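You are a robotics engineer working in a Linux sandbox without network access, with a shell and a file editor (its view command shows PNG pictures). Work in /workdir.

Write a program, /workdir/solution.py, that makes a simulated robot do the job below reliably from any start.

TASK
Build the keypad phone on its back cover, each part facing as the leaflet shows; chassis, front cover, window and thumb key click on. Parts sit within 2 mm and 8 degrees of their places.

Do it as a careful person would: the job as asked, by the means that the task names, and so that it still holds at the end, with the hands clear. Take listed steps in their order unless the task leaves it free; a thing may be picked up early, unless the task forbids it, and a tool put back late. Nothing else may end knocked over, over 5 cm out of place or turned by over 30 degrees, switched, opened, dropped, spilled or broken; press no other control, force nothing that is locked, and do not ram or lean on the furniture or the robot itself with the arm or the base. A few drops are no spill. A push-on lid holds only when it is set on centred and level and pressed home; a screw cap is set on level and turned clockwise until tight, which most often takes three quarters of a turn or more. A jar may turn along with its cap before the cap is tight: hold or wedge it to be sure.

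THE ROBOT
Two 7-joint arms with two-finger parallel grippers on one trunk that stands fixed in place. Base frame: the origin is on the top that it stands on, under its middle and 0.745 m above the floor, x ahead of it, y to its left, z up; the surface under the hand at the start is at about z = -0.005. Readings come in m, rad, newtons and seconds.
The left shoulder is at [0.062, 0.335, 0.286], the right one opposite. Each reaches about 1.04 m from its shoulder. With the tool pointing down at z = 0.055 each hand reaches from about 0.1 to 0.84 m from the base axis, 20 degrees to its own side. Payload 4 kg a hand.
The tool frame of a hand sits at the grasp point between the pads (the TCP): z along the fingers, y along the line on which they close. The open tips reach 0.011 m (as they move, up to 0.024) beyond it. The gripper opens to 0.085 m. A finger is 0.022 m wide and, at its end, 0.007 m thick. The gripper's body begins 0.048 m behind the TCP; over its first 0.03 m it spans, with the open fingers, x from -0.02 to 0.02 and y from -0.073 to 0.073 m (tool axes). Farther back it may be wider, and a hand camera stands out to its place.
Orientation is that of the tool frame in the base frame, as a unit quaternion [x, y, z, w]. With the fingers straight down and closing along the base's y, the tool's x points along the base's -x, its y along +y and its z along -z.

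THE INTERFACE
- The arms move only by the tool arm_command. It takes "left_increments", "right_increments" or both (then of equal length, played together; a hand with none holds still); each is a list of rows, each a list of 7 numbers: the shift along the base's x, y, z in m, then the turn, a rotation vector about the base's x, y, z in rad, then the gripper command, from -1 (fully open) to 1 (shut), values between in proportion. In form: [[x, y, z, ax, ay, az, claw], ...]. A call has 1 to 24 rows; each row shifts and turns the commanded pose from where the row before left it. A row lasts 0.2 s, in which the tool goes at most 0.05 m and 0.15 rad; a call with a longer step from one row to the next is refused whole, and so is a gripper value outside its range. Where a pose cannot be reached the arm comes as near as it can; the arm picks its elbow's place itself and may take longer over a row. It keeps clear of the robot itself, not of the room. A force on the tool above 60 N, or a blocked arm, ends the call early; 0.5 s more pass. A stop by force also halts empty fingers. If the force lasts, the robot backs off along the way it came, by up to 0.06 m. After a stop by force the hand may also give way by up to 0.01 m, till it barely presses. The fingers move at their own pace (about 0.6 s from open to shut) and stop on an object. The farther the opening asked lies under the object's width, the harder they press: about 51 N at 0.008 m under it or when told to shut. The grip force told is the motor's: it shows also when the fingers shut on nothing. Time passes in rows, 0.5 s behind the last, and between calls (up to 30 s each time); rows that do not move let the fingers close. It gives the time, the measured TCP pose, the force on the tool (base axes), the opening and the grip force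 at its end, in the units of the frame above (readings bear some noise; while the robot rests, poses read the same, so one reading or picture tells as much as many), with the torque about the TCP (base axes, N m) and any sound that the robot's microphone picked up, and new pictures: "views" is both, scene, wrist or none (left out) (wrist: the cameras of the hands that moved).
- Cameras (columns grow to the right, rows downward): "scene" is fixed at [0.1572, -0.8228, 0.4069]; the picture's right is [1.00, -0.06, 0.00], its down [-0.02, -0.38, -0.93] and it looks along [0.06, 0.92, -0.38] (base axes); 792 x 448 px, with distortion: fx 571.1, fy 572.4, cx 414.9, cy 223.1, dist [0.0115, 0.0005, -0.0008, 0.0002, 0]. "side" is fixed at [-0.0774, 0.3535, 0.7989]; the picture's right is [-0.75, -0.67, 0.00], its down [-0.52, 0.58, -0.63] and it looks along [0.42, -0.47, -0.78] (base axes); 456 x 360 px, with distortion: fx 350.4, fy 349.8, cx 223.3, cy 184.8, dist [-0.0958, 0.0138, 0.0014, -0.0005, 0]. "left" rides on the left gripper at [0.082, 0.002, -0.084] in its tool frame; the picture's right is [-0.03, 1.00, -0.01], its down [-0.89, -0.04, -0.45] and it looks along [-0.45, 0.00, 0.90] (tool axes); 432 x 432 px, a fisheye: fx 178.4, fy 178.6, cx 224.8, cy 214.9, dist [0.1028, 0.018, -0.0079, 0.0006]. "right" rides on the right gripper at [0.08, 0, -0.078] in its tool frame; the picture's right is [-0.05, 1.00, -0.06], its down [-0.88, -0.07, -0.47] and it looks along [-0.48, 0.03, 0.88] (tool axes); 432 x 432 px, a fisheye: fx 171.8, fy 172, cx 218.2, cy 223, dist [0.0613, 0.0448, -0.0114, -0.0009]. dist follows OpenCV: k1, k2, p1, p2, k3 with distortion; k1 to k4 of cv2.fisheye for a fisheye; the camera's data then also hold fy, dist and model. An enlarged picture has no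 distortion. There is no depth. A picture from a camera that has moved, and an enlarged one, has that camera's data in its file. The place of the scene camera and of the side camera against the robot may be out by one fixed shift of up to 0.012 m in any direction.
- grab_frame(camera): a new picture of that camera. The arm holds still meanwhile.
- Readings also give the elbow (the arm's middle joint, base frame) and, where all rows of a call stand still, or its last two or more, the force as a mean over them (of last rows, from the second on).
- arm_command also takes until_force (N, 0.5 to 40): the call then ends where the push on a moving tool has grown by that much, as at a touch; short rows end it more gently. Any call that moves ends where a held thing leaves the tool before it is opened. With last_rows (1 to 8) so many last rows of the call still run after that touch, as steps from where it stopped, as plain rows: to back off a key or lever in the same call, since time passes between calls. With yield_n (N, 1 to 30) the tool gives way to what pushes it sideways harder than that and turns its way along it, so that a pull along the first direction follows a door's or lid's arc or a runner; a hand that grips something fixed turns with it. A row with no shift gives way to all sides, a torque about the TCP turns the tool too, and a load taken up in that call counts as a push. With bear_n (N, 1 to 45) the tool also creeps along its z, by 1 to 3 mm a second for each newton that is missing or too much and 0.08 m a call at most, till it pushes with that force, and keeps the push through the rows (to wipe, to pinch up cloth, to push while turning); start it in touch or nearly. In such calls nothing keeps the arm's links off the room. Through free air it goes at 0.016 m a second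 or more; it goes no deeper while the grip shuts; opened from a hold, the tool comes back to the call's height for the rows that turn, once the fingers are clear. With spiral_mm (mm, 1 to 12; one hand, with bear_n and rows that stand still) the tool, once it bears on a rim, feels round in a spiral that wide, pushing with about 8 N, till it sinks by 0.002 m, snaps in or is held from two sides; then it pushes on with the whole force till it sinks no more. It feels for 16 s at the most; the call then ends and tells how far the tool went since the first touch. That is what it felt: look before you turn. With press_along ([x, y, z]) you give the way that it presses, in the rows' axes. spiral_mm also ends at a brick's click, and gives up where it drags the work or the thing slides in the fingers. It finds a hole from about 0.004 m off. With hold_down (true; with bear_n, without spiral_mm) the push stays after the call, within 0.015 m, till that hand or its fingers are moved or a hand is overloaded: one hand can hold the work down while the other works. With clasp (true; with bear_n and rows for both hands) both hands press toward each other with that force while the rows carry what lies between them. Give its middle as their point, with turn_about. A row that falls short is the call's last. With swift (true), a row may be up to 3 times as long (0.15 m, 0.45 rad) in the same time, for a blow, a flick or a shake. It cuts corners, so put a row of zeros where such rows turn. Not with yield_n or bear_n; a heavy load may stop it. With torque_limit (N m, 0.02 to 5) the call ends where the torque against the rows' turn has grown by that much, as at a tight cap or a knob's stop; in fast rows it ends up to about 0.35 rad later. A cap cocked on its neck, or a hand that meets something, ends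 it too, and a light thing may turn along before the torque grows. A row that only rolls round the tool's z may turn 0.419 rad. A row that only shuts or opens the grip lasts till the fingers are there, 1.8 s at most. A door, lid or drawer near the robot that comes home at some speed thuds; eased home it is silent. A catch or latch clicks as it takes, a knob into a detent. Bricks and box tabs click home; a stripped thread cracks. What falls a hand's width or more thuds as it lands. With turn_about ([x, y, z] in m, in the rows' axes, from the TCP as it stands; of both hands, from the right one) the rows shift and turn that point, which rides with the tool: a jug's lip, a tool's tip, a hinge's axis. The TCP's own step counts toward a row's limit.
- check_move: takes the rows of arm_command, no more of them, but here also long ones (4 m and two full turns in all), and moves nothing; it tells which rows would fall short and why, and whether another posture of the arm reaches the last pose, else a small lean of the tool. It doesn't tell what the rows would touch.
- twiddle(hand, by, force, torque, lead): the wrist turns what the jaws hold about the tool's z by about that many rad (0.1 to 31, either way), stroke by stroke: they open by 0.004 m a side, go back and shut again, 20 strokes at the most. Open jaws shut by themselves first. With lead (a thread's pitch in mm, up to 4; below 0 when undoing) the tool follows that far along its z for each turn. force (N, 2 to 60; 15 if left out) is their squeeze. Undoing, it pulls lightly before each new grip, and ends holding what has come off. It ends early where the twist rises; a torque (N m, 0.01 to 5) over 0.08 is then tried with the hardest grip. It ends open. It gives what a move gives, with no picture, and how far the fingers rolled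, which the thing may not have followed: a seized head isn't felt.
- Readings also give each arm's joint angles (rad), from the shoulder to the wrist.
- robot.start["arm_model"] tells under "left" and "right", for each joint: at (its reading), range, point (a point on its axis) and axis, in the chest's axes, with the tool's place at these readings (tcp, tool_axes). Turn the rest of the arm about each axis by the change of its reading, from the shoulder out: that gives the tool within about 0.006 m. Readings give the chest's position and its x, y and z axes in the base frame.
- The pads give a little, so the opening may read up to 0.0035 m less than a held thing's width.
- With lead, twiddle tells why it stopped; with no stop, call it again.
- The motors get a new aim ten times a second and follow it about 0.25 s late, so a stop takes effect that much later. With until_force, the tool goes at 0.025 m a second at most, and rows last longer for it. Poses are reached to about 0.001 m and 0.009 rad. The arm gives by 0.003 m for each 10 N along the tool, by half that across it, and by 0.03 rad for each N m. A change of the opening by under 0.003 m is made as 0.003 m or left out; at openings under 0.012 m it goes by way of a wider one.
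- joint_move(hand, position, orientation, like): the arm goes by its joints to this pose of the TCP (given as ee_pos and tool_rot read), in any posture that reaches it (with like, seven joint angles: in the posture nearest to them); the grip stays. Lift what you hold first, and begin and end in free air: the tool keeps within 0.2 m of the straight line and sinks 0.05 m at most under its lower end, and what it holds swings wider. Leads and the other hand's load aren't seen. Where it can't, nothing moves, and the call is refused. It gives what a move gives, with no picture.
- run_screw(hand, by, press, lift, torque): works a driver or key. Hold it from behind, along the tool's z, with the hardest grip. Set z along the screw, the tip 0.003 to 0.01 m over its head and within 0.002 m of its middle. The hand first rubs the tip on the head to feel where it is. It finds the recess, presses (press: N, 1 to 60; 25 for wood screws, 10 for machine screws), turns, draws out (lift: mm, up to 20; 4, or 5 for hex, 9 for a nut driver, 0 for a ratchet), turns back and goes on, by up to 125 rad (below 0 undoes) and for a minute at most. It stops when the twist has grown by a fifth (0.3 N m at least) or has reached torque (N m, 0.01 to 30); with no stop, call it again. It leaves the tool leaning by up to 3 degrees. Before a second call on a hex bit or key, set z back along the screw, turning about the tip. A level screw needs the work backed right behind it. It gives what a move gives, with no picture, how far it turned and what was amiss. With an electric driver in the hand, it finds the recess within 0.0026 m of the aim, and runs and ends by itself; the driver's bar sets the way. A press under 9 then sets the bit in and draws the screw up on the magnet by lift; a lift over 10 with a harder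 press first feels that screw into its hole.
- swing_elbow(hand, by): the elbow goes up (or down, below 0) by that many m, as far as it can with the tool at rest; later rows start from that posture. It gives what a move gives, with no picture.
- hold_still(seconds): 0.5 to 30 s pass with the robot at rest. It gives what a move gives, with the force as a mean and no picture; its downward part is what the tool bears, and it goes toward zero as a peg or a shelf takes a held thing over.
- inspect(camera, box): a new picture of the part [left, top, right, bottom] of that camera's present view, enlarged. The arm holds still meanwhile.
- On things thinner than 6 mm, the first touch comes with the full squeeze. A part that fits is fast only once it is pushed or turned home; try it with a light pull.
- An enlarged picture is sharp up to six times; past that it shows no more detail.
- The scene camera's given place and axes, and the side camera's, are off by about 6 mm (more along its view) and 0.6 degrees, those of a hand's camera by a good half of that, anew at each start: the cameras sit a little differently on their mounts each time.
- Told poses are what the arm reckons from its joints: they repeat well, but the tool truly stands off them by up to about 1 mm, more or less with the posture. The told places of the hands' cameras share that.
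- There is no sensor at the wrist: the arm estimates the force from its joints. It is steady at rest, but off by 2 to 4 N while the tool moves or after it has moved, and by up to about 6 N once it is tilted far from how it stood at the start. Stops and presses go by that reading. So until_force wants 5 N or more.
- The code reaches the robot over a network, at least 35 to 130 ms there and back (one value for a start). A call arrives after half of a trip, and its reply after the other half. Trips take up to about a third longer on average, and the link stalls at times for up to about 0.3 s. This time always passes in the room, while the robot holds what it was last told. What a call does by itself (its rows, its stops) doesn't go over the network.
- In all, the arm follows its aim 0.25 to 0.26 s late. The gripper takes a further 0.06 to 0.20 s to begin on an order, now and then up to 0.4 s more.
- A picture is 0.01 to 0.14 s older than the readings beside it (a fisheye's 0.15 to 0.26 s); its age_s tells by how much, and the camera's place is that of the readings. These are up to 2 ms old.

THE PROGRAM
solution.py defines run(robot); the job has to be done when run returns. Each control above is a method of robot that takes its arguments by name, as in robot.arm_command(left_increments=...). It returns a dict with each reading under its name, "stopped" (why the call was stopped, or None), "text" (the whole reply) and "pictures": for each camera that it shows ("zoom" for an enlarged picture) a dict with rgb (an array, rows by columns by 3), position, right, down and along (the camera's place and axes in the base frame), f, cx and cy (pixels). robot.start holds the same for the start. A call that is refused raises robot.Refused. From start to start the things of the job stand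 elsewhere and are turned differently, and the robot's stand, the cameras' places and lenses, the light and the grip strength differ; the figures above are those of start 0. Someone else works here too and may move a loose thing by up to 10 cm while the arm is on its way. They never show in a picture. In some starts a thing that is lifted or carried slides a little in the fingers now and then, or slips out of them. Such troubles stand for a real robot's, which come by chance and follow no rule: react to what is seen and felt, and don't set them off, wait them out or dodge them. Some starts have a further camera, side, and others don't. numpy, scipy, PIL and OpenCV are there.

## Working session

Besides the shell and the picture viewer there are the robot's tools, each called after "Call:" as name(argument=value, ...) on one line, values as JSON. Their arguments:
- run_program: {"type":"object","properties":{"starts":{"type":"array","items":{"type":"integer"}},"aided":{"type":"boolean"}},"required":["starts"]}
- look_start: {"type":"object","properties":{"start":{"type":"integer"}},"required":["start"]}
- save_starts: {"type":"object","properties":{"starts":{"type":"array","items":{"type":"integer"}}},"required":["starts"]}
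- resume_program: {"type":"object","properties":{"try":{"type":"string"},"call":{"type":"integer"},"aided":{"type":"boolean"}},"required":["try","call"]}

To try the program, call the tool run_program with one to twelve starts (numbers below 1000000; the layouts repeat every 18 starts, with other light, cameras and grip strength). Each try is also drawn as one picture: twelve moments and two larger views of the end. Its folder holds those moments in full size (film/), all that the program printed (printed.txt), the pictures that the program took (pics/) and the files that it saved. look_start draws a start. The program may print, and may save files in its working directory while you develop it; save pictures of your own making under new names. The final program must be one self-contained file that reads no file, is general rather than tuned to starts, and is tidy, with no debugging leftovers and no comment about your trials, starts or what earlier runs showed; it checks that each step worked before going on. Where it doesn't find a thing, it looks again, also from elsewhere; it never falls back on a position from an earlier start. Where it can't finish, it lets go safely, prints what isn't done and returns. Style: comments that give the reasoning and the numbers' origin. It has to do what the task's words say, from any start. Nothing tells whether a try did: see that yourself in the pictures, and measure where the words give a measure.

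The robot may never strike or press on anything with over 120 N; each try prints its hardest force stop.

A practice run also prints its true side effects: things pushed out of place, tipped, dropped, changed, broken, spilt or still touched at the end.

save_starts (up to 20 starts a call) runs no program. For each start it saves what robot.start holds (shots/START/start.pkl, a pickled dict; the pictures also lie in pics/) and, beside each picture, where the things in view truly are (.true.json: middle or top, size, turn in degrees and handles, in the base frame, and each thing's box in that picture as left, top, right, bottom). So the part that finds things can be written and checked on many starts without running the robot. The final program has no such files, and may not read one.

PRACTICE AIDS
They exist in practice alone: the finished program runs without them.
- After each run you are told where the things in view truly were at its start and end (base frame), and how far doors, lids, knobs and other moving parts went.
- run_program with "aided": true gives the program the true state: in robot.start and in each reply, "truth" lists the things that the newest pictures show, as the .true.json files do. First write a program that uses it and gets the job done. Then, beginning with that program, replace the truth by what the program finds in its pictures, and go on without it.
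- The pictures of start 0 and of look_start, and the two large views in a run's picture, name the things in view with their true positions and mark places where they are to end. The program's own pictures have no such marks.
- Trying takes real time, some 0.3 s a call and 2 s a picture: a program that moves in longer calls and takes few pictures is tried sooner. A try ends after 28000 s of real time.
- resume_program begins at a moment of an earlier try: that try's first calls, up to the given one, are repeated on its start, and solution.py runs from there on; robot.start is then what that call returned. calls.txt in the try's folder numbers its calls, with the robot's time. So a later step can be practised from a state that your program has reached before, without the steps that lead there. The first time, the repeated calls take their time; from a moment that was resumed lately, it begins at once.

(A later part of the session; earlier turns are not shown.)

```bash
cd /workdir && cat dev/src/60_bench.py
```

```text
# ------------------------------------------------------------------ the bench: moving about and looking

# Places of the camera about what it looks at (ahead, left, up), far enough apart to give its height
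# and off the vertical, where the lamp glares. The fingers are then 70 mm up and clear the leaflet's foot.
CLOSE_EYES = [(-45, 55, 165), (-45, -55, 165), (-100, 0, 165), (-95, 90, 165), (-95, -90, 165),
              (0, 110, 165), (0, -110, 165)]
SIDE_EYES = [(-20, 110, 150), (-20, -110, 150)]
COVER_EYES = [(-60, 0, 260), (-30, 80, 160), (-30, -80, 160), (-80, 0, 170)]
# Places of the tool (x, y either side) from which the whole bench is pictured, taken in turn.
SURVEY_SPOTS = [(340, 170), (390, 110), (310, 130)]
LEAFLET_SLOPE = np.radians(54)
BLOCK, MAT = 7.0, 4.0      # height of the blocks that some parts lie on; thickness of the mat


class Bench:
    """What is known about the work, and the moves that find it out. One arm works at a time."""

    def __init__(self, robot):
        self.robot = robot
        self.arms = [Arm(robot, side) for side in ("right", "left")]
        self.arm = None
        self.refusals = Counter()      # by arm: how often it found no way to the present part
        # Each arm misjudges its place by up to 1 mm and each camera has its own colour cast.
        self.phones, self.mat_colours = {}, {}
        self.scale, self.shapes, self.built = None, {}, None
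        self.seated = ["back cover"]
        self.guesses = {}              # by loose part: [(score, pose)], the likeliest first
        self.misses = []               # where the present part was expected in vain
        self.axes = np.eye(4)          # on the mat under the phone, x toward the leaflet
        self.mat_bounds = np.array([(-100, -260), (120, 260)])      # in those axes; on the safe side until seen
        self.survey_spots = itertools.cycle(SURVEY_SPOTS)
        self.free_spots = None         # rows of x, y and the bare mat's radius round that point

    @property
    def phone(self):
        return self.phones[self.arm]

    @property
    def floor(self):
        return self.axes[2, 3]

    def missing(self):
        return [name for name in PARTS if name not in self.seated]

    def loose(self, but=None):
        """(shape, pose) of the loose parts, where they most likely lie."""
        return [(self.shapes[name], self.guesses[name][0][1]) for name in self.missing()
                if name != but and self.guesses.get(name)]

    def off_mat(self, points):
        """How far points lie outside the mat's edges; negative on it."""
        local = apply(inv(self.axes), points)[..., :2]
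        return np.maximum(self.mat_bounds[0] - local, local - self.mat_bounds[1]).max(-1)

    # ---- moving

    def intrusion(self, tool):
        """How deep the hand reaches into the table, the leaflet or the next work place.

        The leaflet leans back from the mat's far edge; a rack of tall things stands 125 mm left of its far left corner.
        """
        tips = [(0, y, 10, 12) for y in (-self.arm.opening / 2, self.arm.opening / 2)]
        balls = np.vstack([HAND, tips])
        ahead, left, up = apply(inv(self.axes @ shift(*self.mat_bounds[1])) @ tool, balls[:, :3]).T
        leaflet = np.minimum((ahead - 5) * np.sin(LEAFLET_SLOPE) - up * np.cos(LEAFLET_SLOPE), 295 - up)
        rack = np.minimum(ahead + 15, left - 105)
        return max(0, (np.maximum(leaflet, rack) + balls[:, 3]).max(), (balls[:, 3] - up)[:len(HAND)].max())

    def awkwardness(self, tool, arm=None):
        """A cost in the units of a grasp's."""
        turned = abs(wrap(yaw(tool) - heading(self.axes)))
        return 0.3 * (arm or self.arm).strain(tool) + self.intrusion(tool) + 0.15 * turned

    def travel(self, goal, height=None, then=()):
        """Go to a pose if there is a way there and on through the poses in `then`; tells whether there was."""
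        arm = self.arm
        pace = arm.ROW_MM if height is None else 20      # a part that slips at 0.1 m/s does not fly far
        height = self.floor + 65 if height is None else height
        allowed = max(self.intrusion(arm.aim), self.intrusion(goal)) + 2
        for via in (None, apply(self.axes, (0, 0, 0))):
            paths = (arm.route(goal, height + extra, via) for extra in (0, 30, 70, 130, 260))
            path = next((path for path in paths if max(map(self.intrusion, path)) <= allowed), None)
            if path and arm.can_follow([*path, *then]):
                arm.move(*path, pace=pace, rest=3)
                return True
        return False

    def no_way(self, aim):
        """Put the arm back into its plain posture, and favour the other one for the next try."""
        self.refusals[self.arm] += 1
        self.arm.get_ready()
        return Trouble(f"the {self.arm.side} arm finds no way to {aim}")

    def use(self, arm):
        if arm is not self.arm:
            if self.arm:
                self.arm.park()
            self.arm = arm
            arm.get_ready()
            note("ARM", arm.side)  #DEV
        if not arm.finger_views:
            arm.study_fingers()
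        if self.phones and arm not in self.phones and not self.measure_cover(next(iter(self.phones.values()))):
            raise self.no_way("measure the phone")

    # ---- looking

    def look_at(self, point, radius, eyes=CLOSE_EYES, count=2, axes=None):
        """Pictures of a circle from `count` places. The hand turns about the point where it has to."""
        arm = self.arm
        arm.rise(self.floor + 65)
        arm.opening = WIDE
        options = []
        for (rank, eye), spin in itertools.product(enumerate(eyes), np.radians(range(-150, 181, 30))):
            frame = placed(self.axes if axes is None else axes, point) @ turn(z=spin)
            tool = frame @ shift(*eye) @ DOWN @ shift(*-arm.mount[:3, 3])
            lift = self.intrusion(tool) / np.cos(LEAFLET_SLOPE)
            tool = shift(z=lift) @ tool
            options.append((self.awkwardness(tool) + 0.02 * lift + abs(np.sin(spin)) + 0.3 * rank, tool))
        views = []
        for _, tool in sorted(options, key=lambda option: option[0])[:40]:
            eye = (tool @ arm.mount)[:3, 3]
            if all(norm(eye - view.told[:3, 3]) > 85 for view in views) and self.travel(tool):
                views.append(arm.zoom(ring(point, radius)))
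                if len(views) == count:
                    return views
        raise self.no_way("look from")

    def picture_bench(self):
        """Enlarged pictures of the left and of the right of the bench, overlapping in the middle."""
        arm = self.arm
        x, y = next(self.survey_spots)
        arm.rise(self.floor + 65)
        arm.opening = WIDE
        halves = []
        for sign in (1, -1):
            # Leaning back by 0.15 rad moves the fingers out of the way of the far parts.
            if self.travel(shift(x, sign * y, 330) @ turn(y=0.15) @ DOWN):
                corners = itertools.product(range(-60, 570, 210), range(-200, 490, 230))
                halves.append((sign, [arm.zoom([(u + du, sign * (v + dv), 0) for du in (-10, 105, 220)
                                                for dv in (-10, 115, 240)]) for u, v in corners]))
        return halves

    def maps(self, halves):
        """Each half as one picture, true to scale 9 mm up, about where the parts' tops are."""
        for _, views in halves:
            for view in views:
                view.pose = view.told @ self.arm.camera_fix
        return [overhead(views, (-60, 145 * sign - 345), (570, 145 * sign + 345), self.floor + 9, 1.0)
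                for sign, views in halves]

    def measure_cover(self, guess):
        """Calibrate the arm's camera on the back cover; tells whether that was there."""
        arm = self.arm
        # The phone's long side points at the leaflet.
        self.axes = placed(turn(z=wrap(heading(guess) + np.pi / 2, np.pi)), guess[:3, 3])
        views = self.look_at(guess[:3, 3], 85, COVER_EYES, 4)
        trials = []
        for scale in [self.scale] if self.scale else np.linspace(0.88, 1.12, 13):
            pose, vote = align(views, Shape(SHAPES["back cover"], scale), guess, (14, 14, 24))
            trials.append((vote, (pose, scale)))
        fix, (pose, scale) = arm.camera_fix, best_of(trials)[1]
        for _ in range(2):
            fix, pose, scale, shares = calibrate(arm.finger_views, views, fix, pose, scale)
        # The outline is the same end for end; the lens hole and the grille tell the top.
        shape = Shape(SHAPES["back cover"], scale)
        ends = [judge(views, shape, pose @ turn(z=spin), [0.5] * 3 + [0.002] * 3, radius=1.2) for spin in (0, np.pi)]
        note("cover", arm.side, six(fix), six(pose), "%.4f" % scale, np.array(shares), ends[0][0], ends[1][0])  #DEV
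        if ends[1][0] > ends[0][0]:
            fix, pose, scale, shares = calibrate(arm.finger_views, views, fix, ends[1][1], scale)
        if min(shares[-len(views):]) < 0.25:
            return False
        arm.camera_fix, self.phones[arm] = fix, pose
        self.axes = placed(turn(z=wrap(heading(pose) + np.pi / 2, np.pi)), pose[:3, 3])
        beside = apply(pose, [(x, y, 0) for x in (-42, -36, 36, 42) for y in range(-60, 61, 6)])
        self.mat_colours[arm] = np.median([sample(view.rgb, view.project(beside)) for view in views], axis=(0, 1))
        self.scale = (scale + (self.scale or scale)) / 2
        self.shapes = {name: Shape(slabs, self.scale) for name, slabs in SHAPES.items()}
        self.built = assembly(self.seated, self.scale)
        return True

    def find_cover(self):
        """Find and measure the back cover, then spot the other parts in the same pictures."""
        halves = self.picture_bench()
        shape = Shape(SHAPES["back cover"])
        found = [search(view, "back cover", shape, 3) for view in self.maps(halves)]
        # A drawing on the leaflet is not at the table's height, so the two halves put it in different places.
        pairs = [(a[0] * b[0], a[1], b[1]) for a, b in itertools.product(found[0], found[-1])
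                 if norm(a[1][:2, 3] - b[1][:2, 3]) < 30] if found else []
        for _, one, other in sorted(pairs, key=lambda pair: -pair[0])[:2]:
            middle = (one[:2, 3] + other[:2, 3]) / 2
            if self.measure_cover(shift(*middle) @ turn(z=heading(one))):
                return self.read_maps(self.maps(halves))
        raise Trouble("the back cover is not to be seen")

    def survey(self):
        self.read_maps(self.maps(self.picture_bench()))

    def read_maps(self, maps):
        """Note the mat's edges, its free spots and where each missing part may be."""
        if not maps:
            raise self.no_way("picture the bench")
        mat, free = [], []
        for view in maps:
            bare = (mat_like(cv2.medianBlur(view.rgb, 5), self.mat_colours[self.arm]) & view.seen).astype(np.uint8)
            _, labels, sizes, _ = cv2.connectedComponentsWithStats(cv2.morphologyEx(bare, cv2.MORPH_OPEN, np.ones((7, 7))))
            mat.append(view.spots[(sizes[:, cv2.CC_STAT_AREA] > 5000)[labels] & (labels > 0)])
            room = cv2.distanceTransform(bare, cv2.DIST_L2, 5)
            free.append(np.dstack([view.spots[..., :2], room])[::10, ::10].reshape(-1, 3))
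        mat = apply(inv(self.axes), np.concatenate(mat))[:, :2]
        if len(mat):
            self.mat_bounds = np.percentile(mat, (0.2, 99.8), axis=0)
        self.free_spots = np.concatenate(free)

        # Small parts resemble details of large ones and the leaflet's drawings, so such places count for less.
        taken = [(Shape([box("unseen", 76, 142, 0, 7)], self.scale), self.phone)]

        def credit(point):
            covered = any(outside(shape.body, apply(inv(pose), point)) < 1 for shape, pose in taken)
            behind = apply(inv(self.axes), point)[0] - self.mat_bounds[1, 0]
            if self.off_mat(point) > 200 or behind > 100:      # farther than anyone moves a part
                return 0.0
            return 0.3 if covered or behind > 5 else 1.0

        note("mat", self.mat_bounds.ravel())  #DEV
        for name in sorted(self.missing(), key=lambda name: -self.shapes[name].radius * (name != "thumb key")):
            shape, guesses = self.shapes[name], []
            found = [(score * credit(apply(pose, shape.middle)), pose)
                     for view in maps for score, pose in search(view, name, shape, 14 if shape.round else 4)]
            for score, pose in sorted(found, key=lambda item: -item[0]):
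                if score > 0.03 and all(norm(pose[:2, 3] - kept[:2, 3]) > 12 for _, kept in guesses):
                    guesses.append((score, pose))
            self.guesses[name] = guesses
            taken += [(shape, pose) for score, pose in guesses[:1] if score > 0.15]
            note("  spot", name, *["%.2f %s" % (s, np.round(p[:2, 3])) for s, p in guesses[:3]])  #DEV

    def look_for(self, name, guess):
        """Look closely where a part is guessed to be: (score, pose, pictures)."""
        shape = self.shapes[name]
        point = apply(guess, shape.middle)
        over_phone = outside(self.shapes["back cover"].body, apply(inv(self.phone), point)) < 0
        point[2] = self.floor + (self.built.height - 4 if over_phone else 4)
        for _ in range(3):
            views = self.look_at(point, shape.radius + 20)
            score, pose = pin_down(views, name, shape, point, shape.radius + 25)
            note(" look", name, point, "%.2f" % score, six(pose) if score else "", tag(name, views, pose))  #DEV
            if score < 0.15:
                break
            if norm(apply(pose, shape.middle) - point) < 12:
                return score, pose, views
            point = apply(pose, shape.middle)      # well off the middle it may be cut off, so look again
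        return 0.0, guess, views

    def likeliest(self, guesses):
        """The best of (score, pose) guesses; each miss at a place halves its score."""
        return best_of((score * 0.5 ** sum(norm(pose[:2, 3] - miss[:2]) < 12 for miss in self.misses), pose)
                       for score, pose in guesses)[1]

    def find(self, name, choose_arm):
        """The exact pose of a loose part, and close pictures of it. If it is not where it was, the bench is searched anew."""
        doubtful = []
        for look in range(8):
            last = look == 7      # with no clear match anywhere, the best of the doubtful ones will do
            if look in (1, 4):
                self.survey()
            guess = self.likeliest(doubtful if last else self.guesses[name])
            if guess is None:
                continue
            self.use(choose_arm(name, guess))
            self.misses += [guess[:3, 3]] * 2      # until it is seen there
            score, pose, views = self.look_for(name, guess)
            if score > 0.22 and (last or convincing(name, self.shapes[name], score, pose, guess)):
                pose = self.refine(name, pose, views)
                self.guesses[name] = [(score, pose), *(other for other in self.guesses[name] if other[1] is not guess)]
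                del self.misses[-2:]
                return pose, views
            if score > 0.22:
                doubtful.append((score, pose))
        raise Trouble("it is not to be seen")

    def refine(self, name, pose, views):
        """Settle what the outline leaves open: which way a disc or a part on its side faces, and the exact height."""
        shape = self.shapes[name]
        if abs(pose[2, 2]) < 0.7 and shape.small:
            edgewise = turn(z=np.arctan2(pose[1, 2], pose[0, 2]) + np.pi / 2)
            views = self.look_at(apply(pose, shape.middle), shape.radius + 15, SIDE_EYES, axes=edgewise)
        pose = right_way_round(views, name, shape, pose, self.scale)
        tag(name, views, pose)  #DEV
        frame, _ = resting(shape, pose)
        # A level part lies on the table, the mat or a block; that tells its height about as well as the pictures do.
        step = min(self.phone[2, 3] + np.array([-MAT, 0, BLOCK * self.scale]) - frame[2, 3], key=abs)
        if tilt(frame) < 0.015 and abs(step) < 2:
            pose, _ = fit(views, shape, shift(z=0.6 * step) @ pose, [1, 1, 0.05, 0.002, 0.002, 0.02], radius=1.2)
        return pose

    def relief(self, name, pose, views):
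        """A function that tells how high things stand at points round a part, the part itself left out."""
        shape = self.shapes[name]
        half = int(shape.radius) + 30
        corner = apply(pose, shape.middle)[:2] - half
        xs, ys = np.meshgrid(*[np.arange(2.0 * half)] * 2)
        ground = np.dstack([xs + corner[0], ys + corner[1], 0 * xs + self.phone[2, 3]])
        phone = [(self.built, self.phone)] * bool(norm(pose[:2, 3] - self.phone[:2, 3]) < half + 75)
        shown, bare = np.zeros((2, *xs.shape), bool)
        for view in views:
            eye, pixels = view.pose[:3, 3], view.project(ground)
            hits = cast([(shape, pose), *phone, *hand_things(view)], eye, unit(ground - eye).reshape(-1, 3))
            in_sight = view.covers(pixels) & np.isinf(hits.depth).reshape(xs.shape)
            shown |= in_sight
            bare |= in_sight & mat_like(sample(cv2.medianBlur(view.rgb, 5), pixels), self.mat_colours[self.arm])
        # What hides the mat from every side is taken for a block; specks under 3 mm are print or fringes.
        off_mat = self.off_mat(ground)
        blocks = cv2.erode((shown & ~bare & (off_mat < -3)).astype(np.uint8), np.ones((3, 3)))
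        heights = np.where(cv2.dilate(blocks, np.ones((5, 5))), BLOCK * self.scale, np.where(off_mat < 8, 0, -MAT))
        if phone:
            above = ground.reshape(-1, 3) + 50 * UP
            heights = np.maximum(heights, 50 - cast(phone, above, np.tile(-UP, (len(above), 1))).depth.reshape(xs.shape))
        for other, other_pose in self.loose(but=name):      # their height is not known, so as if on a block
            heights[(outside(other.body, apply(inv(other_pose), ground)) < 3) & ~bare] = BLOCK + other.height + 1
        heights = (heights + self.phone[2, 3]).astype(np.float32)
        return lambda points: sample(heights, points[:, :2] - corner)
```

```bash
cd /workdir && cat dev/src/70_build.py; cat dev/debug.py
```

```text
# ------------------------------------------------------------------ building

SQUEEZE = 3.0      # mm under a part's width: 16 to 30 N; a harder grip only rides up more
HOVER = 9.0        # mm over the seat: clear of the tallest guides, the chassis's pins
TRIES = 16         # for each part; setting it aside or turning it over takes one

# How far a part's edges are from where they belong, at most, and which of its points stands highest.
Offset = namedtuple("Offset", "sideways up highest")


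class Builder(Bench):
    """Takes the parts one by one in the leaflet's order and fits them."""

    def __init__(self, robot):
        super().__init__(robot)
        self.held = None            # (name, grasp) while a part is in the fingers
        self.bad_grasps = []        # tool poses at which the present part was not got
        self.rejected = False       # whether the present part lies by its seat and would not go home

    def seat(self, name):
        return self.phone @ shift(*self.scale * np.array(PARTS[name].seat))

    def seat_tools(self, name, hold, start, arm=None):
        """(cost, tool pose) for each way round that puts a held part in its seat, the best first."""
        # Across the phone, a finger does not fit between the buzzer and the earpiece.
        seat = self.seat(name) @ turn(z=np.pi / 2 * (name == "buzzer"))
        tools = [seat @ turn(z=spin) @ inv(hold) for spin in (0, np.pi)[:1 + (PARTS[name].period < 360)]]
        # A part that only looks symmetric is best turned no more than it has to be.
        care = 1.0 if 0 < PARTS[name].period < 360 else 0.05
        return sorted(((self.awkwardness(tool, arm) + care * abs(wrap(yaw(tool) - yaw(start))), tool) for tool in tools),
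                      key=lambda option: option[0])

    def options(self, name, pose, arm, relief=None):
        """The grasps of a part, the best first, with the costs of reaching and of what is in the fingers' way."""
        found = []
        for grasp in grasps(name, self.shapes[name], pose, self.scale):
            tool, cost = grasp.tool, grasp.cost + self.awkwardness(grasp.tool, arm)
            if grasp.purpose == "seat":
                cost += self.seat_tools(name, grasp.hold, tool, arm)[0][0]
            if relief:
                points = apply(tool, finger_points(grasp.width, grasp.room))
                clash = np.maximum(relief(points) - points[:, 2], 0)
                cost += 1.5 * min(clash.max(), 5) + 10 * np.mean(clash > grasp.spare)
            cost += sum(3 for bad in self.bad_grasps
                        if norm(bad[:3, 3] - tool[:3, 3]) < 3 and abs(bad[:3, 1] @ tool[:3, 1]) > 0.9)
            found.append(grasp._replace(cost=cost))
        return sorted(found, key=lambda grasp: grasp.cost)

    def choose_arm(self, name, pose):
        return min(self.arms, key=lambda arm: self.options(name, pose, arm)[0].cost
                   + 0.8 * (arm is not self.arm) + 8 * self.refusals[arm])

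    def carry_height(self, name, tool, hold):
        """The tool's height at which a held part and the fingers pass 8 mm over everything on the bench."""
        shape = self.shapes[name]
        tops = [self.floor + max(self.built.height, 22), *(apply(pose, other.points)[:, 2].max() for other, pose in self.loose(name))]
        return max(tops) + 8 + tool[2, 3] - apply(tool @ hold, shape.points)[:, 2].min()

    def holding(self):
        """The pads give 0.5 mm on a part; without one the fingers close on to their aim."""
        return self.held is not None and abs(self.arm.gap - self.held[1].width) < 1.6

    def reach_down(self, grasp, away):
        """Bring the open fingers down beside a part. If the ground stops them early they bear on it, so as not to ride up."""
        arm = self.arm
        arm.follow(inv(away) @ arm.aim, pace=4, until_force=14)
        arm.move(arm.aim, rest=1)
        for _ in range(3):
            high = arm.pose[2, 3] - grasp.tool[2, 3]
            if high > grasp.spare + 0.6:
                raise Trouble("the fingers stand on something")
            if high > 0.4:
                arm.move(shift(z=-1) @ arm.aim)

    def pick(self, name, pose, views):
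        arm, shape = self.arm, self.shapes[name]
        options = self.options(name, pose, arm, self.relief(name, pose, views))
        away = shift(*20 * resting(shape, pose)[0][:3, 2])
        refused = []
        for grasp in options:
            if grasp.cost > options[0].cost + 7 * (1 + self.refusals[arm]) or len(refused) > 20:
                raise self.no_way("grip it")
            arm.opening = grasp.width + 2 * grasp.room
            if all(norm(rotvec(inv(tool) @ grasp.tool)) > 0.1 for tool in refused):
                if self.travel(away @ grasp.tool, then=[grasp.tool]):
                    break
                refused.append(grasp.tool)
        else:
            raise self.no_way("grip it")
        note(" grasp %.1f" % grasp.cost, grasp.purpose, "room", grasp.room, "hold", grasp.hold[:3, 3], "yaw,lean", np.degrees([yaw(grasp.tool), np.pi - tilt(grasp.tool)]))  #DEV

        arm.servo(away @ grasp.tool, 0.6)
        view = arm.zoom(ring(apply(pose, shape.middle), shape.radius + 8))
        seen, share = fit([view], shape, pose, [1, 1, 0.1, 0.003, 0.003, 0.03])
        note("  there %.2f" % share, six(inv(pose) @ seen), tag(name, [view], seen))  #DEV
        if share < 0.22 or norm(seen[:3, 3] - pose[:3, 3]) > 2.5:
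            self.misses.append(pose[:3, 3])
            raise Trouble("it has been moved")
        try:
            self.reach_down(grasp, away)
            # The closing fingers centre the part and square it.
            hold = shift(*(inv(arm.pose) @ grasp.tool)[:3, 3] * (1, 0, 1)) @ grasp.hold
            self.held = name, grasp._replace(hold=hold)
            arm.set_opening(grasp.width - SQUEEZE)
            note("  grip %.1f of %.1f" % (arm.gap, grasp.width), six(inv(grasp.tool) @ arm.pose), arm.force)  #DEV
            if not self.holding():
                raise Trouble(f"the fingers closed to {arm.gap:.1f} mm instead of {grasp.width:.1f}")
        except Trouble:
            self.held = None
            self.bad_grasps.append(grasp.tool)
            self.misses.append(pose[:3, 3])      # it may have been something else
            arm.set_opening(grasp.width + 2 * grasp.room)
            raise
        self.rejected = arm.snapped = False
        arm.follow(shift(*away[:3, 3] / 3) @ arm.aim, pace=4)
        arm.rise(self.carry_height(name, arm.aim, hold), pace=8)

    def lower(self, goal, lag):
        """Straight down until the tool stays `lag` mm behind its aim (2.3 N a mm), then ease off.

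        It aims little deeper than the goal, in case the part is gone.
        """
        arm = self.arm
        top, start = arm.aim, arm.pose[2, 3]
        for depth in np.round(start - goal[2, 3]) + np.arange(-3, lag + 3, 2):
            arm.follow(shift(z=-depth) @ top, pace=2, rest=1)
            behind = depth - (start - arm.pose[2, 3])
            if behind >= lag or not self.holding():
                break
        note("  lower", arm.pose[:3, 3] - goal[:3, 3], "behind %.1f" % behind, arm.force, "gap %.1f" % arm.gap)  #DEV
        arm.follow(shift(z=max(0, np.round(behind - 1))) @ arm.aim, pace=2, rest=1)

    def let_go(self):
        """Open by 2 mm a side, which is what the seats leave, and draw the fingers back."""
        arm, (name, grasp) = self.arm, self.held
        self.guesses[name] = [(1.0, arm.pose @ grasp.hold)]
        self.misses, self.bad_grasps, self.held = [], [], None
        arm.set_opening(grasp.width + 4)
        arm.follow(shift(z=8) @ arm.aim @ shift(z=-8), pace=4)

    def set_aside(self):
        """Lay the held part on a free spot of the mat: level and the right way round, or tipped toward its underside."""
        arm, (name, grasp) = self.arm, self.held
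        shape = self.shapes[name]
        if grasp.purpose == "turn":
            # At 57 degrees the hand still clears the mat, and a box on its side is well past its tipping point.
            attitude, need = self.axes @ DOWN @ turn(y=1.0), 50
        else:
            frame, _ = resting(shape, DOWN @ grasp.hold)
            attitude, need = inv(frame) @ DOWN, shape.radius + 16
            top = (attitude @ grasp.hold)[:3, 2]
            attitude = (self.phone if abs(top[2]) > 0.5 else self.axes @ turn(z=np.pi - np.arctan2(top[1], top[0]))) @ attitude
        spots, room = self.free_spots[:, :2], self.free_spots[:, 2]
        for other, pose in self.loose(but=name):
            room = np.minimum(room, outside(other.body, apply(inv(pose), np.c_[spots, 0 * room + pose[2, 3]])))
        costs = np.maximum(need - room, 0) + 0.01 * norm(spots - self.phone[:2, 3]) + 0.005 * norm(spots - arm.aim[:2, 3])
        options = []
        for spin in np.radians(range(-150, 181, 30)):
            tool = placed(turn(z=spin) @ attitude, (0, 0, 0))
            lowest = min(apply(tool @ grasp.hold, shape.points)[:, 2].min(), apply(tool, finger_points(grasp.width, 2))[:, 2].min())
            tool = shift(*-apply(tool @ grasp.hold, shape.middle)[:2], self.phone[2, 3] - lowest) @ tool
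            for k in np.argsort(costs)[:30]:
                goal = shift(*spots[k]) @ tool
                options.append((costs[k] + self.awkwardness(goal) + 0.5 * abs(spin), goal))
        refused = []
        for _, goal in sorted(options, key=lambda option: option[0]):
            if any(norm(tool[:3, 3] - goal[:3, 3]) < 60 and abs(wrap(yaw(tool) - yaw(goal))) < 0.1 for tool in refused):
                continue
            if self.travel(shift(z=HOVER) @ goal, self.carry_height(name, arm.aim, grasp.hold), then=[goal]):
                note(" aside", goal[:3, 3], np.degrees(yaw(goal)), arm.joints)  #DEV
                self.lower(goal, 1.5)
                return self.let_go()
            refused.append(goal)
        raise Trouble("there is no way to a free spot")

    def look_in_hand(self):
        """Measure how the part sits in the fingers; tells whether it has slid."""
        arm, (name, grasp) = self.arm, self.held
        shape = self.shapes[name]
        if not self.holding():
            raise Trouble("it has slipped out")
        view = arm.zoom(ring(apply(arm.pose @ grasp.hold, shape.middle), shape.radius + 6))
        score, hold, slid = held_pose(view, shape, grasp.hold, [(self.built, self.phone)])
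        tag(name, [view], view.tool @ hold)  #DEV
        # One picture does not tell how deep a small part has slid.
        if score < 0.15 or slid and shape.small:
            raise Trouble("it has slid in the fingers")
        self.held = name, grasp._replace(hold=hold)
        return slid

    def place(self):
        """Carry the held part over its seat, measure both from there, and set it in."""
        arm, (name, grasp) = self.arm, self.held
        height = self.carry_height(name, arm.aim, grasp.hold)
        if not any(self.travel(placed(tool, [*tool[:2, 3], max(height, tool[2, 3] + HOVER)]), height, then=[tool])
                   for _, tool in self.seat_tools(name, grasp.hold, arm.aim)):
            self.refusals[arm] += 1
            raise Trouble(f"the {arm.side} arm finds no way to the seat")
        self.look_in_hand()
        # The phone has play in its stops, and one camera place for part and phone cancels the arm's errors.
        view = arm.zoom(ring(apply(self.phone, (0, 0, 10)), 65))
        hidden = [(self.shapes[name], view.tool @ self.held[1].hold)]
        phone, share = fit([view], self.built, self.phone, [0.6, 0.6, 0.1, 0.002, 0.002, 0.01], hidden, 2)
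        note("  phone %.2f" % share, six(inv(self.phone) @ phone), tag(tuple(self.seated), [view], phone))  #DEV
        if share > 0.2:
            self.phones[arm] = phone
        for _ in range(3):
            tools = [tool for _, tool in self.seat_tools(name, self.held[1].hold, arm.aim)]
            goal = min(tools, key=lambda tool: norm(rotvec(inv(arm.aim) @ tool)))
            arm.move(shift(z=HOVER) @ goal, pace=8)
            arm.servo(shift(z=HOVER) @ goal, (0.5, 0.5, 1.2))
            if not self.look_in_hand():
                break
        with contextlib.suppress(Trouble):      # a part that snaps on may be drawn out of the fingers
            if name == "battery":
                # Fingers that open below the back cover's rim wedge in it and lift it out of its stops.
                tips = apply(arm.pose, finger_points(grasp.width, 2))[:, 2].min()
                rim = self.phone[2, 3] + self.shapes["back cover"].height
                arm.move(shift(z=np.round(rim + 1.3 - tips)) @ arm.aim, pace=2)
            else:
                self.lower(goal, 3.5)      # 8 N take it down the seat's lead-in
            note("  lower end", arm.pose[:3, 3] - goal[:3, 3], arm.force)  #DEV
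        self.let_go()

    def press(self, name, force, off_centre=(0, 0)):
        """Push on a part with shut fingers, in steps of 7 N, until it clicks or bears `force`."""
        arm = self.arm
        arm.rise(self.floor + 65)
        arm.opening = 0.0
        spot = self.seat(name) @ shift(*off_centre) @ shift(*self.scale * np.array(PARTS[name].press) + tip_reach(0) * UP)
        tools = sorted((spot @ turn(z=spin) @ DOWN for spin in np.pi / 2 * np.array([1, -1])), key=self.awkwardness)
        if not any(self.travel(shift(z=6) @ tool, then=[tool]) for tool in tools):
            raise self.no_way("press it")
        top, idle, aim = arm.aim, arm.force, shift(z=-4) @ arm.aim
        try:
            for _ in range(12):
                push = arm.force - idle
                propped = norm(push) > 10 and arm.pose[2, 3] > spot[2, 3] + 2.5      # too high to be in its seat
                if arm.snapped or propped or norm(push) > force - 2:
                    break
                # The arm sags sideways as it presses; 0.15 mm for each newton takes that out.
                aim = shift(*0.15 * push[:2], -np.clip((force - norm(push)) / 2.3, 1, 3)) @ aim
                arm.follow(aim, pace=2, rest=1)
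            note("  press", arm.pose[:3, 3] - spot[:3, 3], arm.force - idle, arm.snapped)  #DEV
        finally:
            arm.follow(top, shift(z=10) @ top, pace=6)

    def offsets(self, names):
        """Look at the phone: how far each of these parts is from its seat."""
        views = self.look_at(apply(self.phone, (0, 0, 10)), 66 * self.scale)
        on_phone = list(dict.fromkeys(self.seated + names))
        phone, share = fit(views, assembly(on_phone, self.scale), self.phone, [1, 1, 0.2, 0.002, 0.002, 0.025], radius=3)
        note("  look phone %.2f" % share, six(inv(self.phone) @ phone), tag(tuple(on_phone), views, phone))  #DEV
        if share > 0.2:
            self.phones[self.arm] = placed(turn(z=heading(phone)), [*phone[:2, 3], self.phone[2, 3]])
        found = {}
        for name in names:
            shape, seat = self.shapes[name], phone @ inv(self.phone) @ self.seat(name)
            rest = [(assembly([other for other in on_phone if other != name], self.scale), phone)]
            lean = 1.5 / shape.radius
            score, pose = judge(views, shape, seat, [1.5] * 3 + [lean, lean, 0.001 if shape.round else 0.08], rest, 3.5)
            moves = apply(pose, shape.points) - apply(seat, shape.points)
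            sideways = norm(moves[:, :2]).max() if score > 0.2 else np.inf
            found[name] = Offset(sideways, moves[:, 2].max(), shape.points[moves[:, 2].argmax(), :2])
            note("   off", name, "%.2f" % score, six(inv(seat) @ pose), np.array(found[name][:2]))  #DEV
        return found

    def uncovered(self):
        """The small parts that lie loose in their seats with nothing over them yet."""
        since_click = itertools.takewhile(lambda name: not PARTS[name].clicks, self.seated[:0:-1])
        return [name for name in since_click if name != "board"]

    def note_strays(self, found):
        """Parts that have been knocked out of their seats count as missing again."""
        for name, offset in found.items():
            if max(offset.sideways, offset.up) > 2.2:
                print(f"{name}: it has left its seat")
                self.guesses[name] = [(1.0, self.seat(name))]
                self.seated.remove(name)
        self.built = assembly(self.seated, self.scale)

    def secure(self, name):
        """See that a part just set in is home, pressing it if need be, and that its neighbours still are."""
        arm, clicks = self.arm, PARTS[name].clicks
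        for pressed in (False, True):
            found = self.offsets([name] if clicks else [name, *self.uncovered()])
            offset = found.pop(name)
            # A seat's lead-in is 1.1 mm wide and its lips are at least 1.8 mm high; short of a click, parts stand 1 mm high.
            home = max(offset.sideways, offset.up) < 1.7
            if (arm.snapped or pressed and home and offset.up < 0.3) if clicks else home:
                break
            if pressed or offset.sideways > 2.2:
                self.rejected = True
                raise Trouble("it is not in its seat")
            if clicks:
                self.press(name, 52)      # a click takes up to 42 N, and the arm stops at 60
            else:
                self.press(name, 12, 0.4 * offset.highest)
        self.seated.append(name)
        self.note_strays(found)
        self.misses, self.bad_grasps, self.refusals, arm.snapped = [], [], Counter(), False

    def fit_part(self, name):
        note("==", name)  #DEV
        pose, views = self.find(name, self.choose_arm)
        blocked = self.rejected and name in ("chassis", "front cover")
        # A part that was dropped over its seat may have fallen right in.
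        if self.rejected or norm(pose[:3, 3] - self.seat(name)[:3, 3]) > 2.5 or tilt(pose) > 0.3:
            self.pick(name, pose, views)
            if blocked or self.held[1].purpose != "seat":
                self.set_aside()
                if blocked:      # something under the shell may have been in its way
                    self.note_strays(self.offsets(self.uncovered()))
                return
            self.place()
        self.secure(name)

    def free_hand(self):
        """After trouble: lay a part that is still held on the mat, or note where it fell."""
        if self.holding():
            try:
                return self.set_aside()
            except (Trouble, self.robot.Refused) as trouble:
                print(f"while setting it aside: {trouble}")
        if self.holding():      # no better place is left than straight below
            with contextlib.suppress(Trouble):
                self.arm.follow(shift(z=self.floor + 20 - self.arm.aim[2, 3]) @ self.arm.aim, pace=3, until_force=8)
            self.let_go()
        elif self.held:
            name, grasp = self.held
            self.guesses[name] = [(1.0, self.arm.pose @ grasp.hold)]
            self.misses, self.bad_grasps, self.held = [], [], None

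    def attempt(self, label, step, *arguments):
        """Run a step; if it goes wrong, say why and get the hand free. Tells whether it went through."""
        try:
            step(*arguments)
            return True
        except (Trouble, self.robot.Refused, ValueError) as trouble:      # the last: a picture with nothing to fit
            print(f"{label}: {trouble}")
            if isinstance(trouble, ValueError): import traceback; note(traceback.format_exc())  #DEV
            note("TROUBLE", label, trouble)  #DEV
            with contextlib.suppress(Trouble, self.robot.Refused):
                self.free_hand()
            return False

    def prepare(self, arm):
        self.use(arm)
        if not self.guesses:
            self.find_cover()

    def build(self):
        for arm in self.arms * 2:      # twice, as one arm may be in the other's way at first
            self.attempt("parking", arm.park)
        # Both cameras are calibrated while the back cover is still bare.
        for arm in self.arms * 3:
            if arm not in self.phones or not self.guesses:
                self.attempt("back cover", self.prepare, arm)
        tries = Counter()
        while self.guesses and self.missing() and tries[self.missing()[0]] < TRIES:
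            name = self.missing()[0]
            tries[name] += 1
            self.attempt(name, self.fit_part, name)


def run(robot):
    builder = Builder(robot)
    try:
        builder.build()
    finally:
        dump(builder)  #DEV
        if builder.arm:
            builder.attempt("letting go", builder.free_hand)
            builder.attempt("parking", builder.arm.park)
    print("Not fitted: " + ", ".join(builder.missing()) if builder.missing() else "The phone is built.")


import pickle as _pickle, time as _time
_log=[None]; _views=[]; _tags=[]; _t0=_time.time()
np.set_printoptions(precision=2,suppress=True,linewidth=200)
def note(*a):
    if _log[0] is None: _log[0]=open('log.txt','w',1)
    print(*a,*(['t=%d'%(_time.time()-_t0),'@%d'%_n[0]] if a[0]=='==' else ['@%d'%_n[0]] if a[0]=='TROUBLE' or a[0].startswith(('  grip','  lower')) else []),file=_log[0])
def six(p): return np.round(np.r_[p[:3,3],np.degrees(rotvec(p))],1)
def keep(v): v.index=len(_views); _views.append(v)
def tag(name,views,pose): _tags.append((name,[v.index for v in views],pose)); return '#%d'%(len(_tags)-1)
def dump(b):
    _pickle.dump(dict(views=[{k:x for k,x in v.__dict__.items() if k!='rgb'} for v in _views],tags=_tags,scale=b.scale,phones={a.side:p for a,p in b.phones.items()},axes=b.axes,mat_bounds=b.mat_bounds,mats={a.side:p for a,p in b.mat_colours.items()}),open('meta.pkl','wb'))
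    note('==','end')
import re as _re
class _Spy:
    def __init__(s,r): s.r=r; s.f=open('trace.txt','w',1); s.n=0; s.start=r.start; s.Refused=r.Refused
    def __getattr__(s,name):
        fn=getattr(s.r,name)
        def call(**k):
            s.n+=1; _n[0]=s.n; rep=fn(**k)
            if name in('arm_command','joint_move','hold_still'):
                side=k.get('hand') or ('left' if 'left_increments' in k else 'right'); rows=np.array(k.get(side+'_increments',[[0]*7]))
                extra=[l for l in rep['text'].split('\n') if not _re.match(r'(time_s|left_|right_|chest|truth)',l)]
                print(s.n,name[:3],side[0],len(rows),np.round(rows[:,:3].sum(0)*1000,1),np.round(np.degrees(rows[:,3:6].sum(0)),1),'%.1f'%((1-rows[-1,6])*42.5),{a:b for a,b in k.items() if 'incr' not in a and name[0]=='a'} or '',
                      '->',np.round(1000*np.array(rep[side+'_ee_pos']),1),np.array(rep[side+'_ft_force']),'%.1f'%(1000*rep[side+'_finger_gap']),rep[side+'_grip_force'],'t',rep['time_s'],'|',np.array(rep[side+'_joint angles']),' '.join(extra)[:200],file=s.f)
            return rep
        return call
_n=[0]; _run=run
def run(robot): _run(_Spy(robot))
```

Call:
run_program(starts=[36,37,40,42,44,45,48])

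```text
start 36: the program ran to its end; ended at 747 s after 580 calls; force stops 0; side effects: none; picture: runs/029_start36/film.png
truly, at the start (base frame, m): phone battery middle [0.357, 0.039, 0.01], turned -106.0 degrees; loudspeaker middle [0.342, 0.109, 0.009], turned -95.0 degrees; camera module middle [0.346, 0.167, 0.009], turned -94.0 degrees; buzzer motor middle [0.29, -0.174, 0.002], turned -114.0 degrees; earpiece middle [0.304, -0.143, 0.002], turned -92.0 degrees; main board middle [0.205, -0.177, 0.008], turned -84.0 degrees; screen module middle [0.159, -0.251, 0.008], turned -90.0 degrees; keypad middle [0.257, -0.247, 0.011], turned -81.0 degrees; chassis middle [0.23, 0.051, 0.006], turned -109.0 degrees; front cover middle [0.248, 0.179, 0.004], turned -137.0 degrees; screen window middle [0.159, -0.323, 0.007], turned -104.0 degrees; thumb key middle [0.261, -0.306, 0.001], turned -5.0 degrees; keypad phone leaflet middle [0.482, -0.152, 0.12], turned -94.0 degrees; back cover middle [0.24, -0.067, 0.002], turned -94.0 degrees; green round plug middle [0.281, 0.373, 0.0], turned 176.0 degrees; blue small plug middle [0.186, 0.365, -0.001], turned 123.0 degrees
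truly, at the end (base frame, m): phone battery middle [0.214, -0.065, 0.004], turned -94.0 degrees; loudspeaker middle [0.26, -0.069, 0.004], turned -102.0 degrees; camera module middle [0.285, -0.071, 0.004], turned -94.0 degrees; buzzer motor middle [0.289, -0.058, 0.014], turned -29.0 degrees; earpiece middle [0.287, -0.08, 0.014], turned -94.0 degrees; main board middle [0.231, -0.067, 0.014], turned -94.0 degrees; screen module middle [0.255, -0.069, 0.016], turned -94.0 degrees; keypad middle [0.206, -0.065, 0.019], turned -95.0 degrees; chassis middle [0.24, -0.067, 0.011], turned -94.0 degrees; front cover middle [0.24, -0.067, 0.017], turned -94.0 degrees; screen window middle [0.255, -0.068, 0.022], turned -93.0 degrees; thumb key middle [0.218, -0.066, 0.023], turned -10.0 degrees
chassis: it has been moved
The phone is built.

start 37: the program ran to its end; ended at 783 s after 610 calls; force stops 0; side effects: none; picture: runs/029_start37/film.png
truly, at the start (base frame, m): phone battery middle [0.358, 0.182, 0.008], turned -93.0 degrees; loudspeaker middle [0.342, 0.231, 0.001], turned -89.0 degrees; camera module middle [0.359, 0.309, 0.008], turned -90.0 degrees; buzzer motor middle [0.362, 0.013, 0.0], turned -105.0 degrees; earpiece middle [0.344, -0.135, 0.0], turned -79.0 degrees; main board middle [0.247, -0.048, 0.007], turned -96.0 degrees; screen module middle [0.218, -0.129, 0.006], turned -78.0 degrees; keypad middle [0.29, -0.119, 0.009], turned -90.0 degrees; chassis middle [0.237, 0.315, 0.004], turned 100.0 degrees; front cover middle [0.249, 0.183, 0.003], turned -72.0 degrees; screen window middle [0.216, -0.191, 0.006], turned -90.0 degrees; thumb key middle [0.342, -0.167, 0.0], turned -76.0 degrees; keypad phone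 leaflet middle [0.523, -0.023, 0.117], turned -92.0 degrees; back cover middle [0.271, 0.069, 0.001], turned -90.0 degrees; green round plug middle [0.28, 0.512, -0.001], turned -180.0 degrees
truly, at the end (base frame, m): phone battery middle [0.246, 0.07, 0.003], turned -91.0 degrees; loudspeaker middle [0.291, 0.069, 0.003], turned -105.0 degrees; earpiece middle [0.319, 0.06, 0.012], turned -90.0 degrees; main board middle [0.262, 0.07, 0.012], turned -91.0 degrees; screen module middle [0.286, 0.069, 0.015], turned -91.0 degrees; keypad middle [0.237, 0.07, 0.017], turned -91.0 degrees; chassis middle [0.271, 0.069, 0.009], turned -90.0 degrees; front cover middle [0.271, 0.069, 0.015], turned -90.0 degrees; screen window middle [0.286, 0.069, 0.021], turned -91.0 degrees; thumb key middle [0.249, 0.07, 0.022], turned -136.0 degrees
speaker: it has slid in the fingers
thumb key: it has slid in the fingers
The phone is built.

start 40: the program ran to its end; ended at 2712 s after 2687 calls; force stops 0; side effects: none; picture: runs/029_start40/film.png
truly, at the start (base frame, m): phone battery middle [0.389, 0.164, 0.01], turned -92.0 degrees; loudspeaker middle [0.353, 0.236, 0.003], turned -72.0 degrees; camera module middle [0.37, 0.291, 0.01], turned -84.0 degrees; buzzer motor middle [0.395, -0.058, 0.002], turned -105.0 degrees; earpiece middle [0.393, -0.122, 0.002], turned -100.0 degrees; main board middle [0.287, -0.067, 0.009], turned -76.0 degrees; screen module middle [0.258, -0.157, 0.009], turned -74.0 degrees; keypad middle [0.342, -0.153, 0.011], turned -84.0 degrees; chassis middle [0.24, 0.312, 0.006], turned -104.0 degrees; front cover middle [0.257, 0.176, 0.005], turned 97.0 degrees; screen window middle [0.272, -0.241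, 0.008], turned -89.0 degrees; thumb key middle [0.37, -0.214, 0.002], turned 46.0 degrees; keypad phone leaflet middle [0.548, 0.035, 0.121], turned -87.0 degrees; back cover middle [0.304, 0.037, 0.003], turned -84.0 degrees; blue small plug middle [0.229, 0.423, -0.001], turned 162.0 degrees; green round plug middle [0.271, 0.479, 0.0], turned -174.0 degrees
truly, at the end (base frame, m): phone battery middle [0.278, 0.036, 0.005], turned -84.0 degrees; loudspeaker middle [0.325, 0.04, 0.005], turned -67.0 degrees; camera module middle [0.35, 0.042, 0.005], turned -84.0 degrees; earpiece middle [0.354, 0.034, 0.015], turned -84.0 degrees; main board middle [0.295, 0.037, 0.014], turned -84.0 degrees; screen module middle [0.32, 0.04, 0.017], turned -84.0 degrees; keypad middle [0.27, 0.035, 0.02], turned -84.0 degrees; chassis middle [0.304, 0.038, 0.011], turned -84.0 degrees; front cover middle [0.304, 0.038, 0.017], turned -84.0 degrees; screen window middle [0.272, -0.241, 0.008], turned -89.0 degrees; thumb key middle [0.37, -0.214, 0.002], turned 46.0 degrees
window: it is not to be seen
window: it is not to be seen
window: it is not to be seen
window: it is not to be seen
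window: it is not to be seen
window: it is not to be seen
window: it is not to be seen
window: it is not to be seen
window: it is not to be seen
window: it is not to be seen
window: it is not to be seen
window: it is not to be seen
window: it is not to be seen
window: it is not to be seen
window: it is not to be seen
window: it is not to be seen
Not fitted: window, thumb key

start 42: the program ran to its end; ended at 749 s after 577 calls; force stops 0; side effects: none; picture: runs/029_start42/film.png
truly, at the start (base frame, m): phone battery middle [0.388, 0.146, 0.01], turned -92.0 degrees; loudspeaker middle [0.397, 0.23, 0.002], turned -91.0 degrees; camera module middle [0.392, 0.276, 0.009], turned -92.0 degrees; buzzer motor middle [0.37, -0.051, 0.001], turned -68.0 degrees; earpiece middle [0.369, -0.118, 0.001], turned -122.0 degrees; main board middle [0.264, -0.092, 0.008], turned -98.0 degrees; screen module middle [0.229, -0.166, 0.008], turned -99.0 degrees; keypad middle [0.3, -0.166, 0.011], turned -92.0 degrees; chassis middle [0.279, 0.17, 0.005], turned -91.0 degrees; front cover middle [0.301, 0.249, 0.004], turned -93.0 degrees; screen window middle [0.23, -0.24, 0.007], turned -107.0 degrees; thumb key middle [0.336, -0.115, 0.001], turned 70.0 degrees; keypad phone leaflet middle [0.581, 0.047, 0.124], turned -90.0 degrees; back cover middle [0.289, 0.031, 0.002], turned -92.0 degrees; green round plug middle [0.32, 0.472, 0.0], turned 178.0 degrees
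truly, at the end (base frame, m): phone battery middle [0.262, 0.031, 0.004], turned -93.0 degrees; loudspeaker middle [0.31, 0.029, 0.004], turned -139.0 degrees; camera module middle [0.336, 0.028, 0.004], turned -93.0 degrees; earpiece middle [0.338, 0.018, 0.014], turned -93.0 degrees; main board middle [0.279, 0.031, 0.014], turned -93.0 degrees; screen module middle [0.304, 0.029, 0.016], turned -93.0 degrees; keypad middle [0.254, 0.032, 0.019], turned -93.0 degrees; chassis middle [0.289, 0.03, 0.011], turned -93.0 degrees; front cover middle [0.289, 0.03, 0.017], turned -93.0 degrees; screen window middle [0.305, 0.03, 0.023], turned -93.0 degrees; thumb key middle [0.266, 0.031, 0.024], turned 67.0 degrees
The phone is built.

start 44: the program ran to its end; ended at 763 s after 573 calls; force stops 0; side effects: none; picture: runs/029_start44/film.png
truly, at the start (base frame, m): phone battery middle [0.447, 0.085, 0.006], turned -88.0 degrees; loudspeaker middle [0.426, 0.162, 0.003], turned -76.0 degrees; camera module middle [0.443, 0.215, 0.006], turned -95.0 degrees; buzzer motor middle [0.397, -0.091, -0.002], turned -87.0 degrees; earpiece middle [0.378, -0.162, -0.002], turned -66.0 degrees; main board middle [0.286, -0.149, 0.005], turned -87.0 degrees; screen module middle [0.254, -0.217, 0.004], turned -95.0 degrees; keypad middle [0.33, -0.223, 0.007], turned -85.0 degrees; chassis middle [0.328, 0.103, 0.002], turned -91.0 degrees; front cover middle [0.287, 0.233, 0.001], turned -44.0 degrees; screen window middle [0.246, -0.306, 0.004], turned -94.0 degrees; thumb key middle [0.402, -0.259, 0.005], turned -95.0 degrees; green round plug middle [0.379, 0.412, -0.004], turned 175.0 degrees; keypad phone leaflet middle [0.616,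 -0.085, 0.122], turned -94.0 degrees; blue small plug middle [0.331, 0.395, -0.005], turned -175.0 degrees; yellow round plug middle [0.359, 0.504, -0.004], turned 175.0 degrees
truly, at the end (base frame, m): phone battery middle [0.301, -0.025, 0.001], turned -95.0 degrees; loudspeaker middle [0.35, -0.029, 0.001], turned -35.0 degrees; camera module middle [0.375, -0.031, 0.001], turned -95.0 degrees; buzzer motor middle [0.379, -0.018, 0.011], turned -167.0 degrees; earpiece middle [0.377, -0.041, 0.011], turned -95.0 degrees; main board middle [0.319, -0.027, 0.01], turned -95.0 degrees; screen module middle [0.344, -0.029, 0.013], turned -94.0 degrees; keypad middle [0.293, -0.025, 0.016], turned -95.0 degrees; chassis middle [0.328, -0.027, 0.007], turned -95.0 degrees; front cover middle [0.328, -0.027, 0.014], turned -95.0 degrees; screen window middle [0.344, -0.029, 0.019], turned -94.0 degrees; thumb key middle [0.305, -0.026, 0.02], turned -100.0 degrees
The phone is built.

start 45: the program ran to its end; ended at 876 s after 662 calls; force stops 0; side effects: none; picture: runs/029_start45/film.png
truly, at the start (base frame, m): phone battery middle [0.417, 0.017, 0.013], turned -78.0 degrees; loudspeaker middle [0.362, 0.13, 0.005], turned -66.0 degrees; camera module middle [0.4, 0.143, 0.013], turned -87.0 degrees; buzzer motor middle [0.374, -0.234, 0.005], turned -84.0 degrees; earpiece middle [0.409, -0.208, 0.006], turned -52.0 degrees; main board middle [0.303, -0.214, 0.012], turned -86.0 degrees; screen module middle [0.28, -0.292, 0.011], turned -92.0 degrees; keypad middle [0.359, -0.284, 0.014], turned -87.0 degrees; chassis middle [0.301, 0.06, 0.009], turned -94.0 degrees; front cover middle [0.284, 0.248, 0.003], turned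 -80.0 degrees; screen window middle [0.273, -0.365, 0.01], turned -90.0 degrees; thumb key middle [0.406, -0.301, 0.004], turned 107.0 degrees; keypad phone leaflet middle [0.57, -0.104, 0.121], turned -85.0 degrees; back cover middle [0.325, -0.1, 0.006], turned -87.0 degrees; green round plug middle [0.311, 0.342, 0.003], turned -177.0 degrees
truly, at the end (base frame, m): phone battery middle [0.3, -0.102, 0.008], turned -87.0 degrees; loudspeaker middle [0.345, -0.099, 0.007], turned -63.0 degrees; camera module middle [0.369, -0.098, 0.007], turned -87.0 degrees; buzzer motor middle [0.372, -0.085, 0.017], turned -170.0 degrees; earpiece middle [0.373, -0.106, 0.017], turned -87.0 degrees; main board middle [0.316, -0.101, 0.017], turned -87.0 degrees; screen module middle [0.34, -0.1, 0.019], turned -87.0 degrees; keypad middle [0.291, -0.103, 0.022], turned -87.0 degrees; chassis middle [0.325, -0.1, 0.014], turned -87.0 degrees; front cover middle [0.325, -0.1, 0.02], turned -87.0 degrees; screen window middle [0.34, -0.099, 0.025], turned -87.0 degrees; thumb key middle [0.302, -0.102, 0.026], turned 125.0 degrees
The phone is built.

start 48: the program ran to its end; ended at 999 s after 751 calls; force stops 0; side effects: none; picture: runs/029_start48/film.png
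truly, at the start (base frame, m): phone battery middle [0.173, 0.164, 0.005], turned -44.0 degrees; loudspeaker middle [0.138, 0.197, -0.002], turned -33.0 degrees; camera module middle [0.074, 0.252, 0.005], turned -46.0 degrees; buzzer motor middle [0.272, 0.035, -0.002], turned -60.0 degrees; earpiece middle [0.298, 0.007, -0.002], turned -46.0 degrees; main board middle [0.254, -0.073, 0.004], turned -59.0 degrees; screen module middle [0.277, -0.138, 0.003], turned -43.0 degrees; keypad middle [0.329, -0.102, 0.006], turned -46.0 degrees; chassis middle [0.029, 0.183, 0.001], turned -35.0 degrees; front cover middle [0.1, 0.087, 0.0], turned -52.0 degrees; screen window middle [0.312, -0.212, 0.003], turned -48.0 degrees; thumb key middle [0.368, -0.035, -0.003], turned 70.0 degrees; keypad phone leaflet middle [0.409, 0.177, 0.132], turned -44.0 degrees; back cover middle [0.176, 0.019, -0.002], turned -46.0 degrees
truly, at the end (base frame, m): phone battery middle [0.158, 0.002, 0.0], turned -46.0 degrees; loudspeaker middle [0.191, 0.034, 0.0], turned 13.0 degrees; camera module middle [0.208, 0.05, 0.0], turned -48.0 degrees; buzzer motor middle [0.201, 0.062, 0.01], turned -150.0 degrees; earpiece middle [0.217, 0.046, 0.01], turned -46.0 degrees; main board middle [0.17, 0.014, 0.009], turned -46.0 degrees; screen module middle [0.187, 0.03, 0.012], turned -46.0 degrees; keypad middle [0.152, -0.003, 0.015], turned -45.0 degrees; chassis middle [0.176, 0.02, 0.007], turned -46.0 degrees; front cover middle [0.176, 0.02, 0.012], turned -46.0 degrees; screen window middle [0.187, 0.03, 0.018], turned -46.0 degrees; thumb key middle [0.16, 0.005, 0.019], turned 115.0 degrees
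camera: it has slid in the fingers
earpiece: it is not in its seat
board: it is not in its seat
The phone is built.
```

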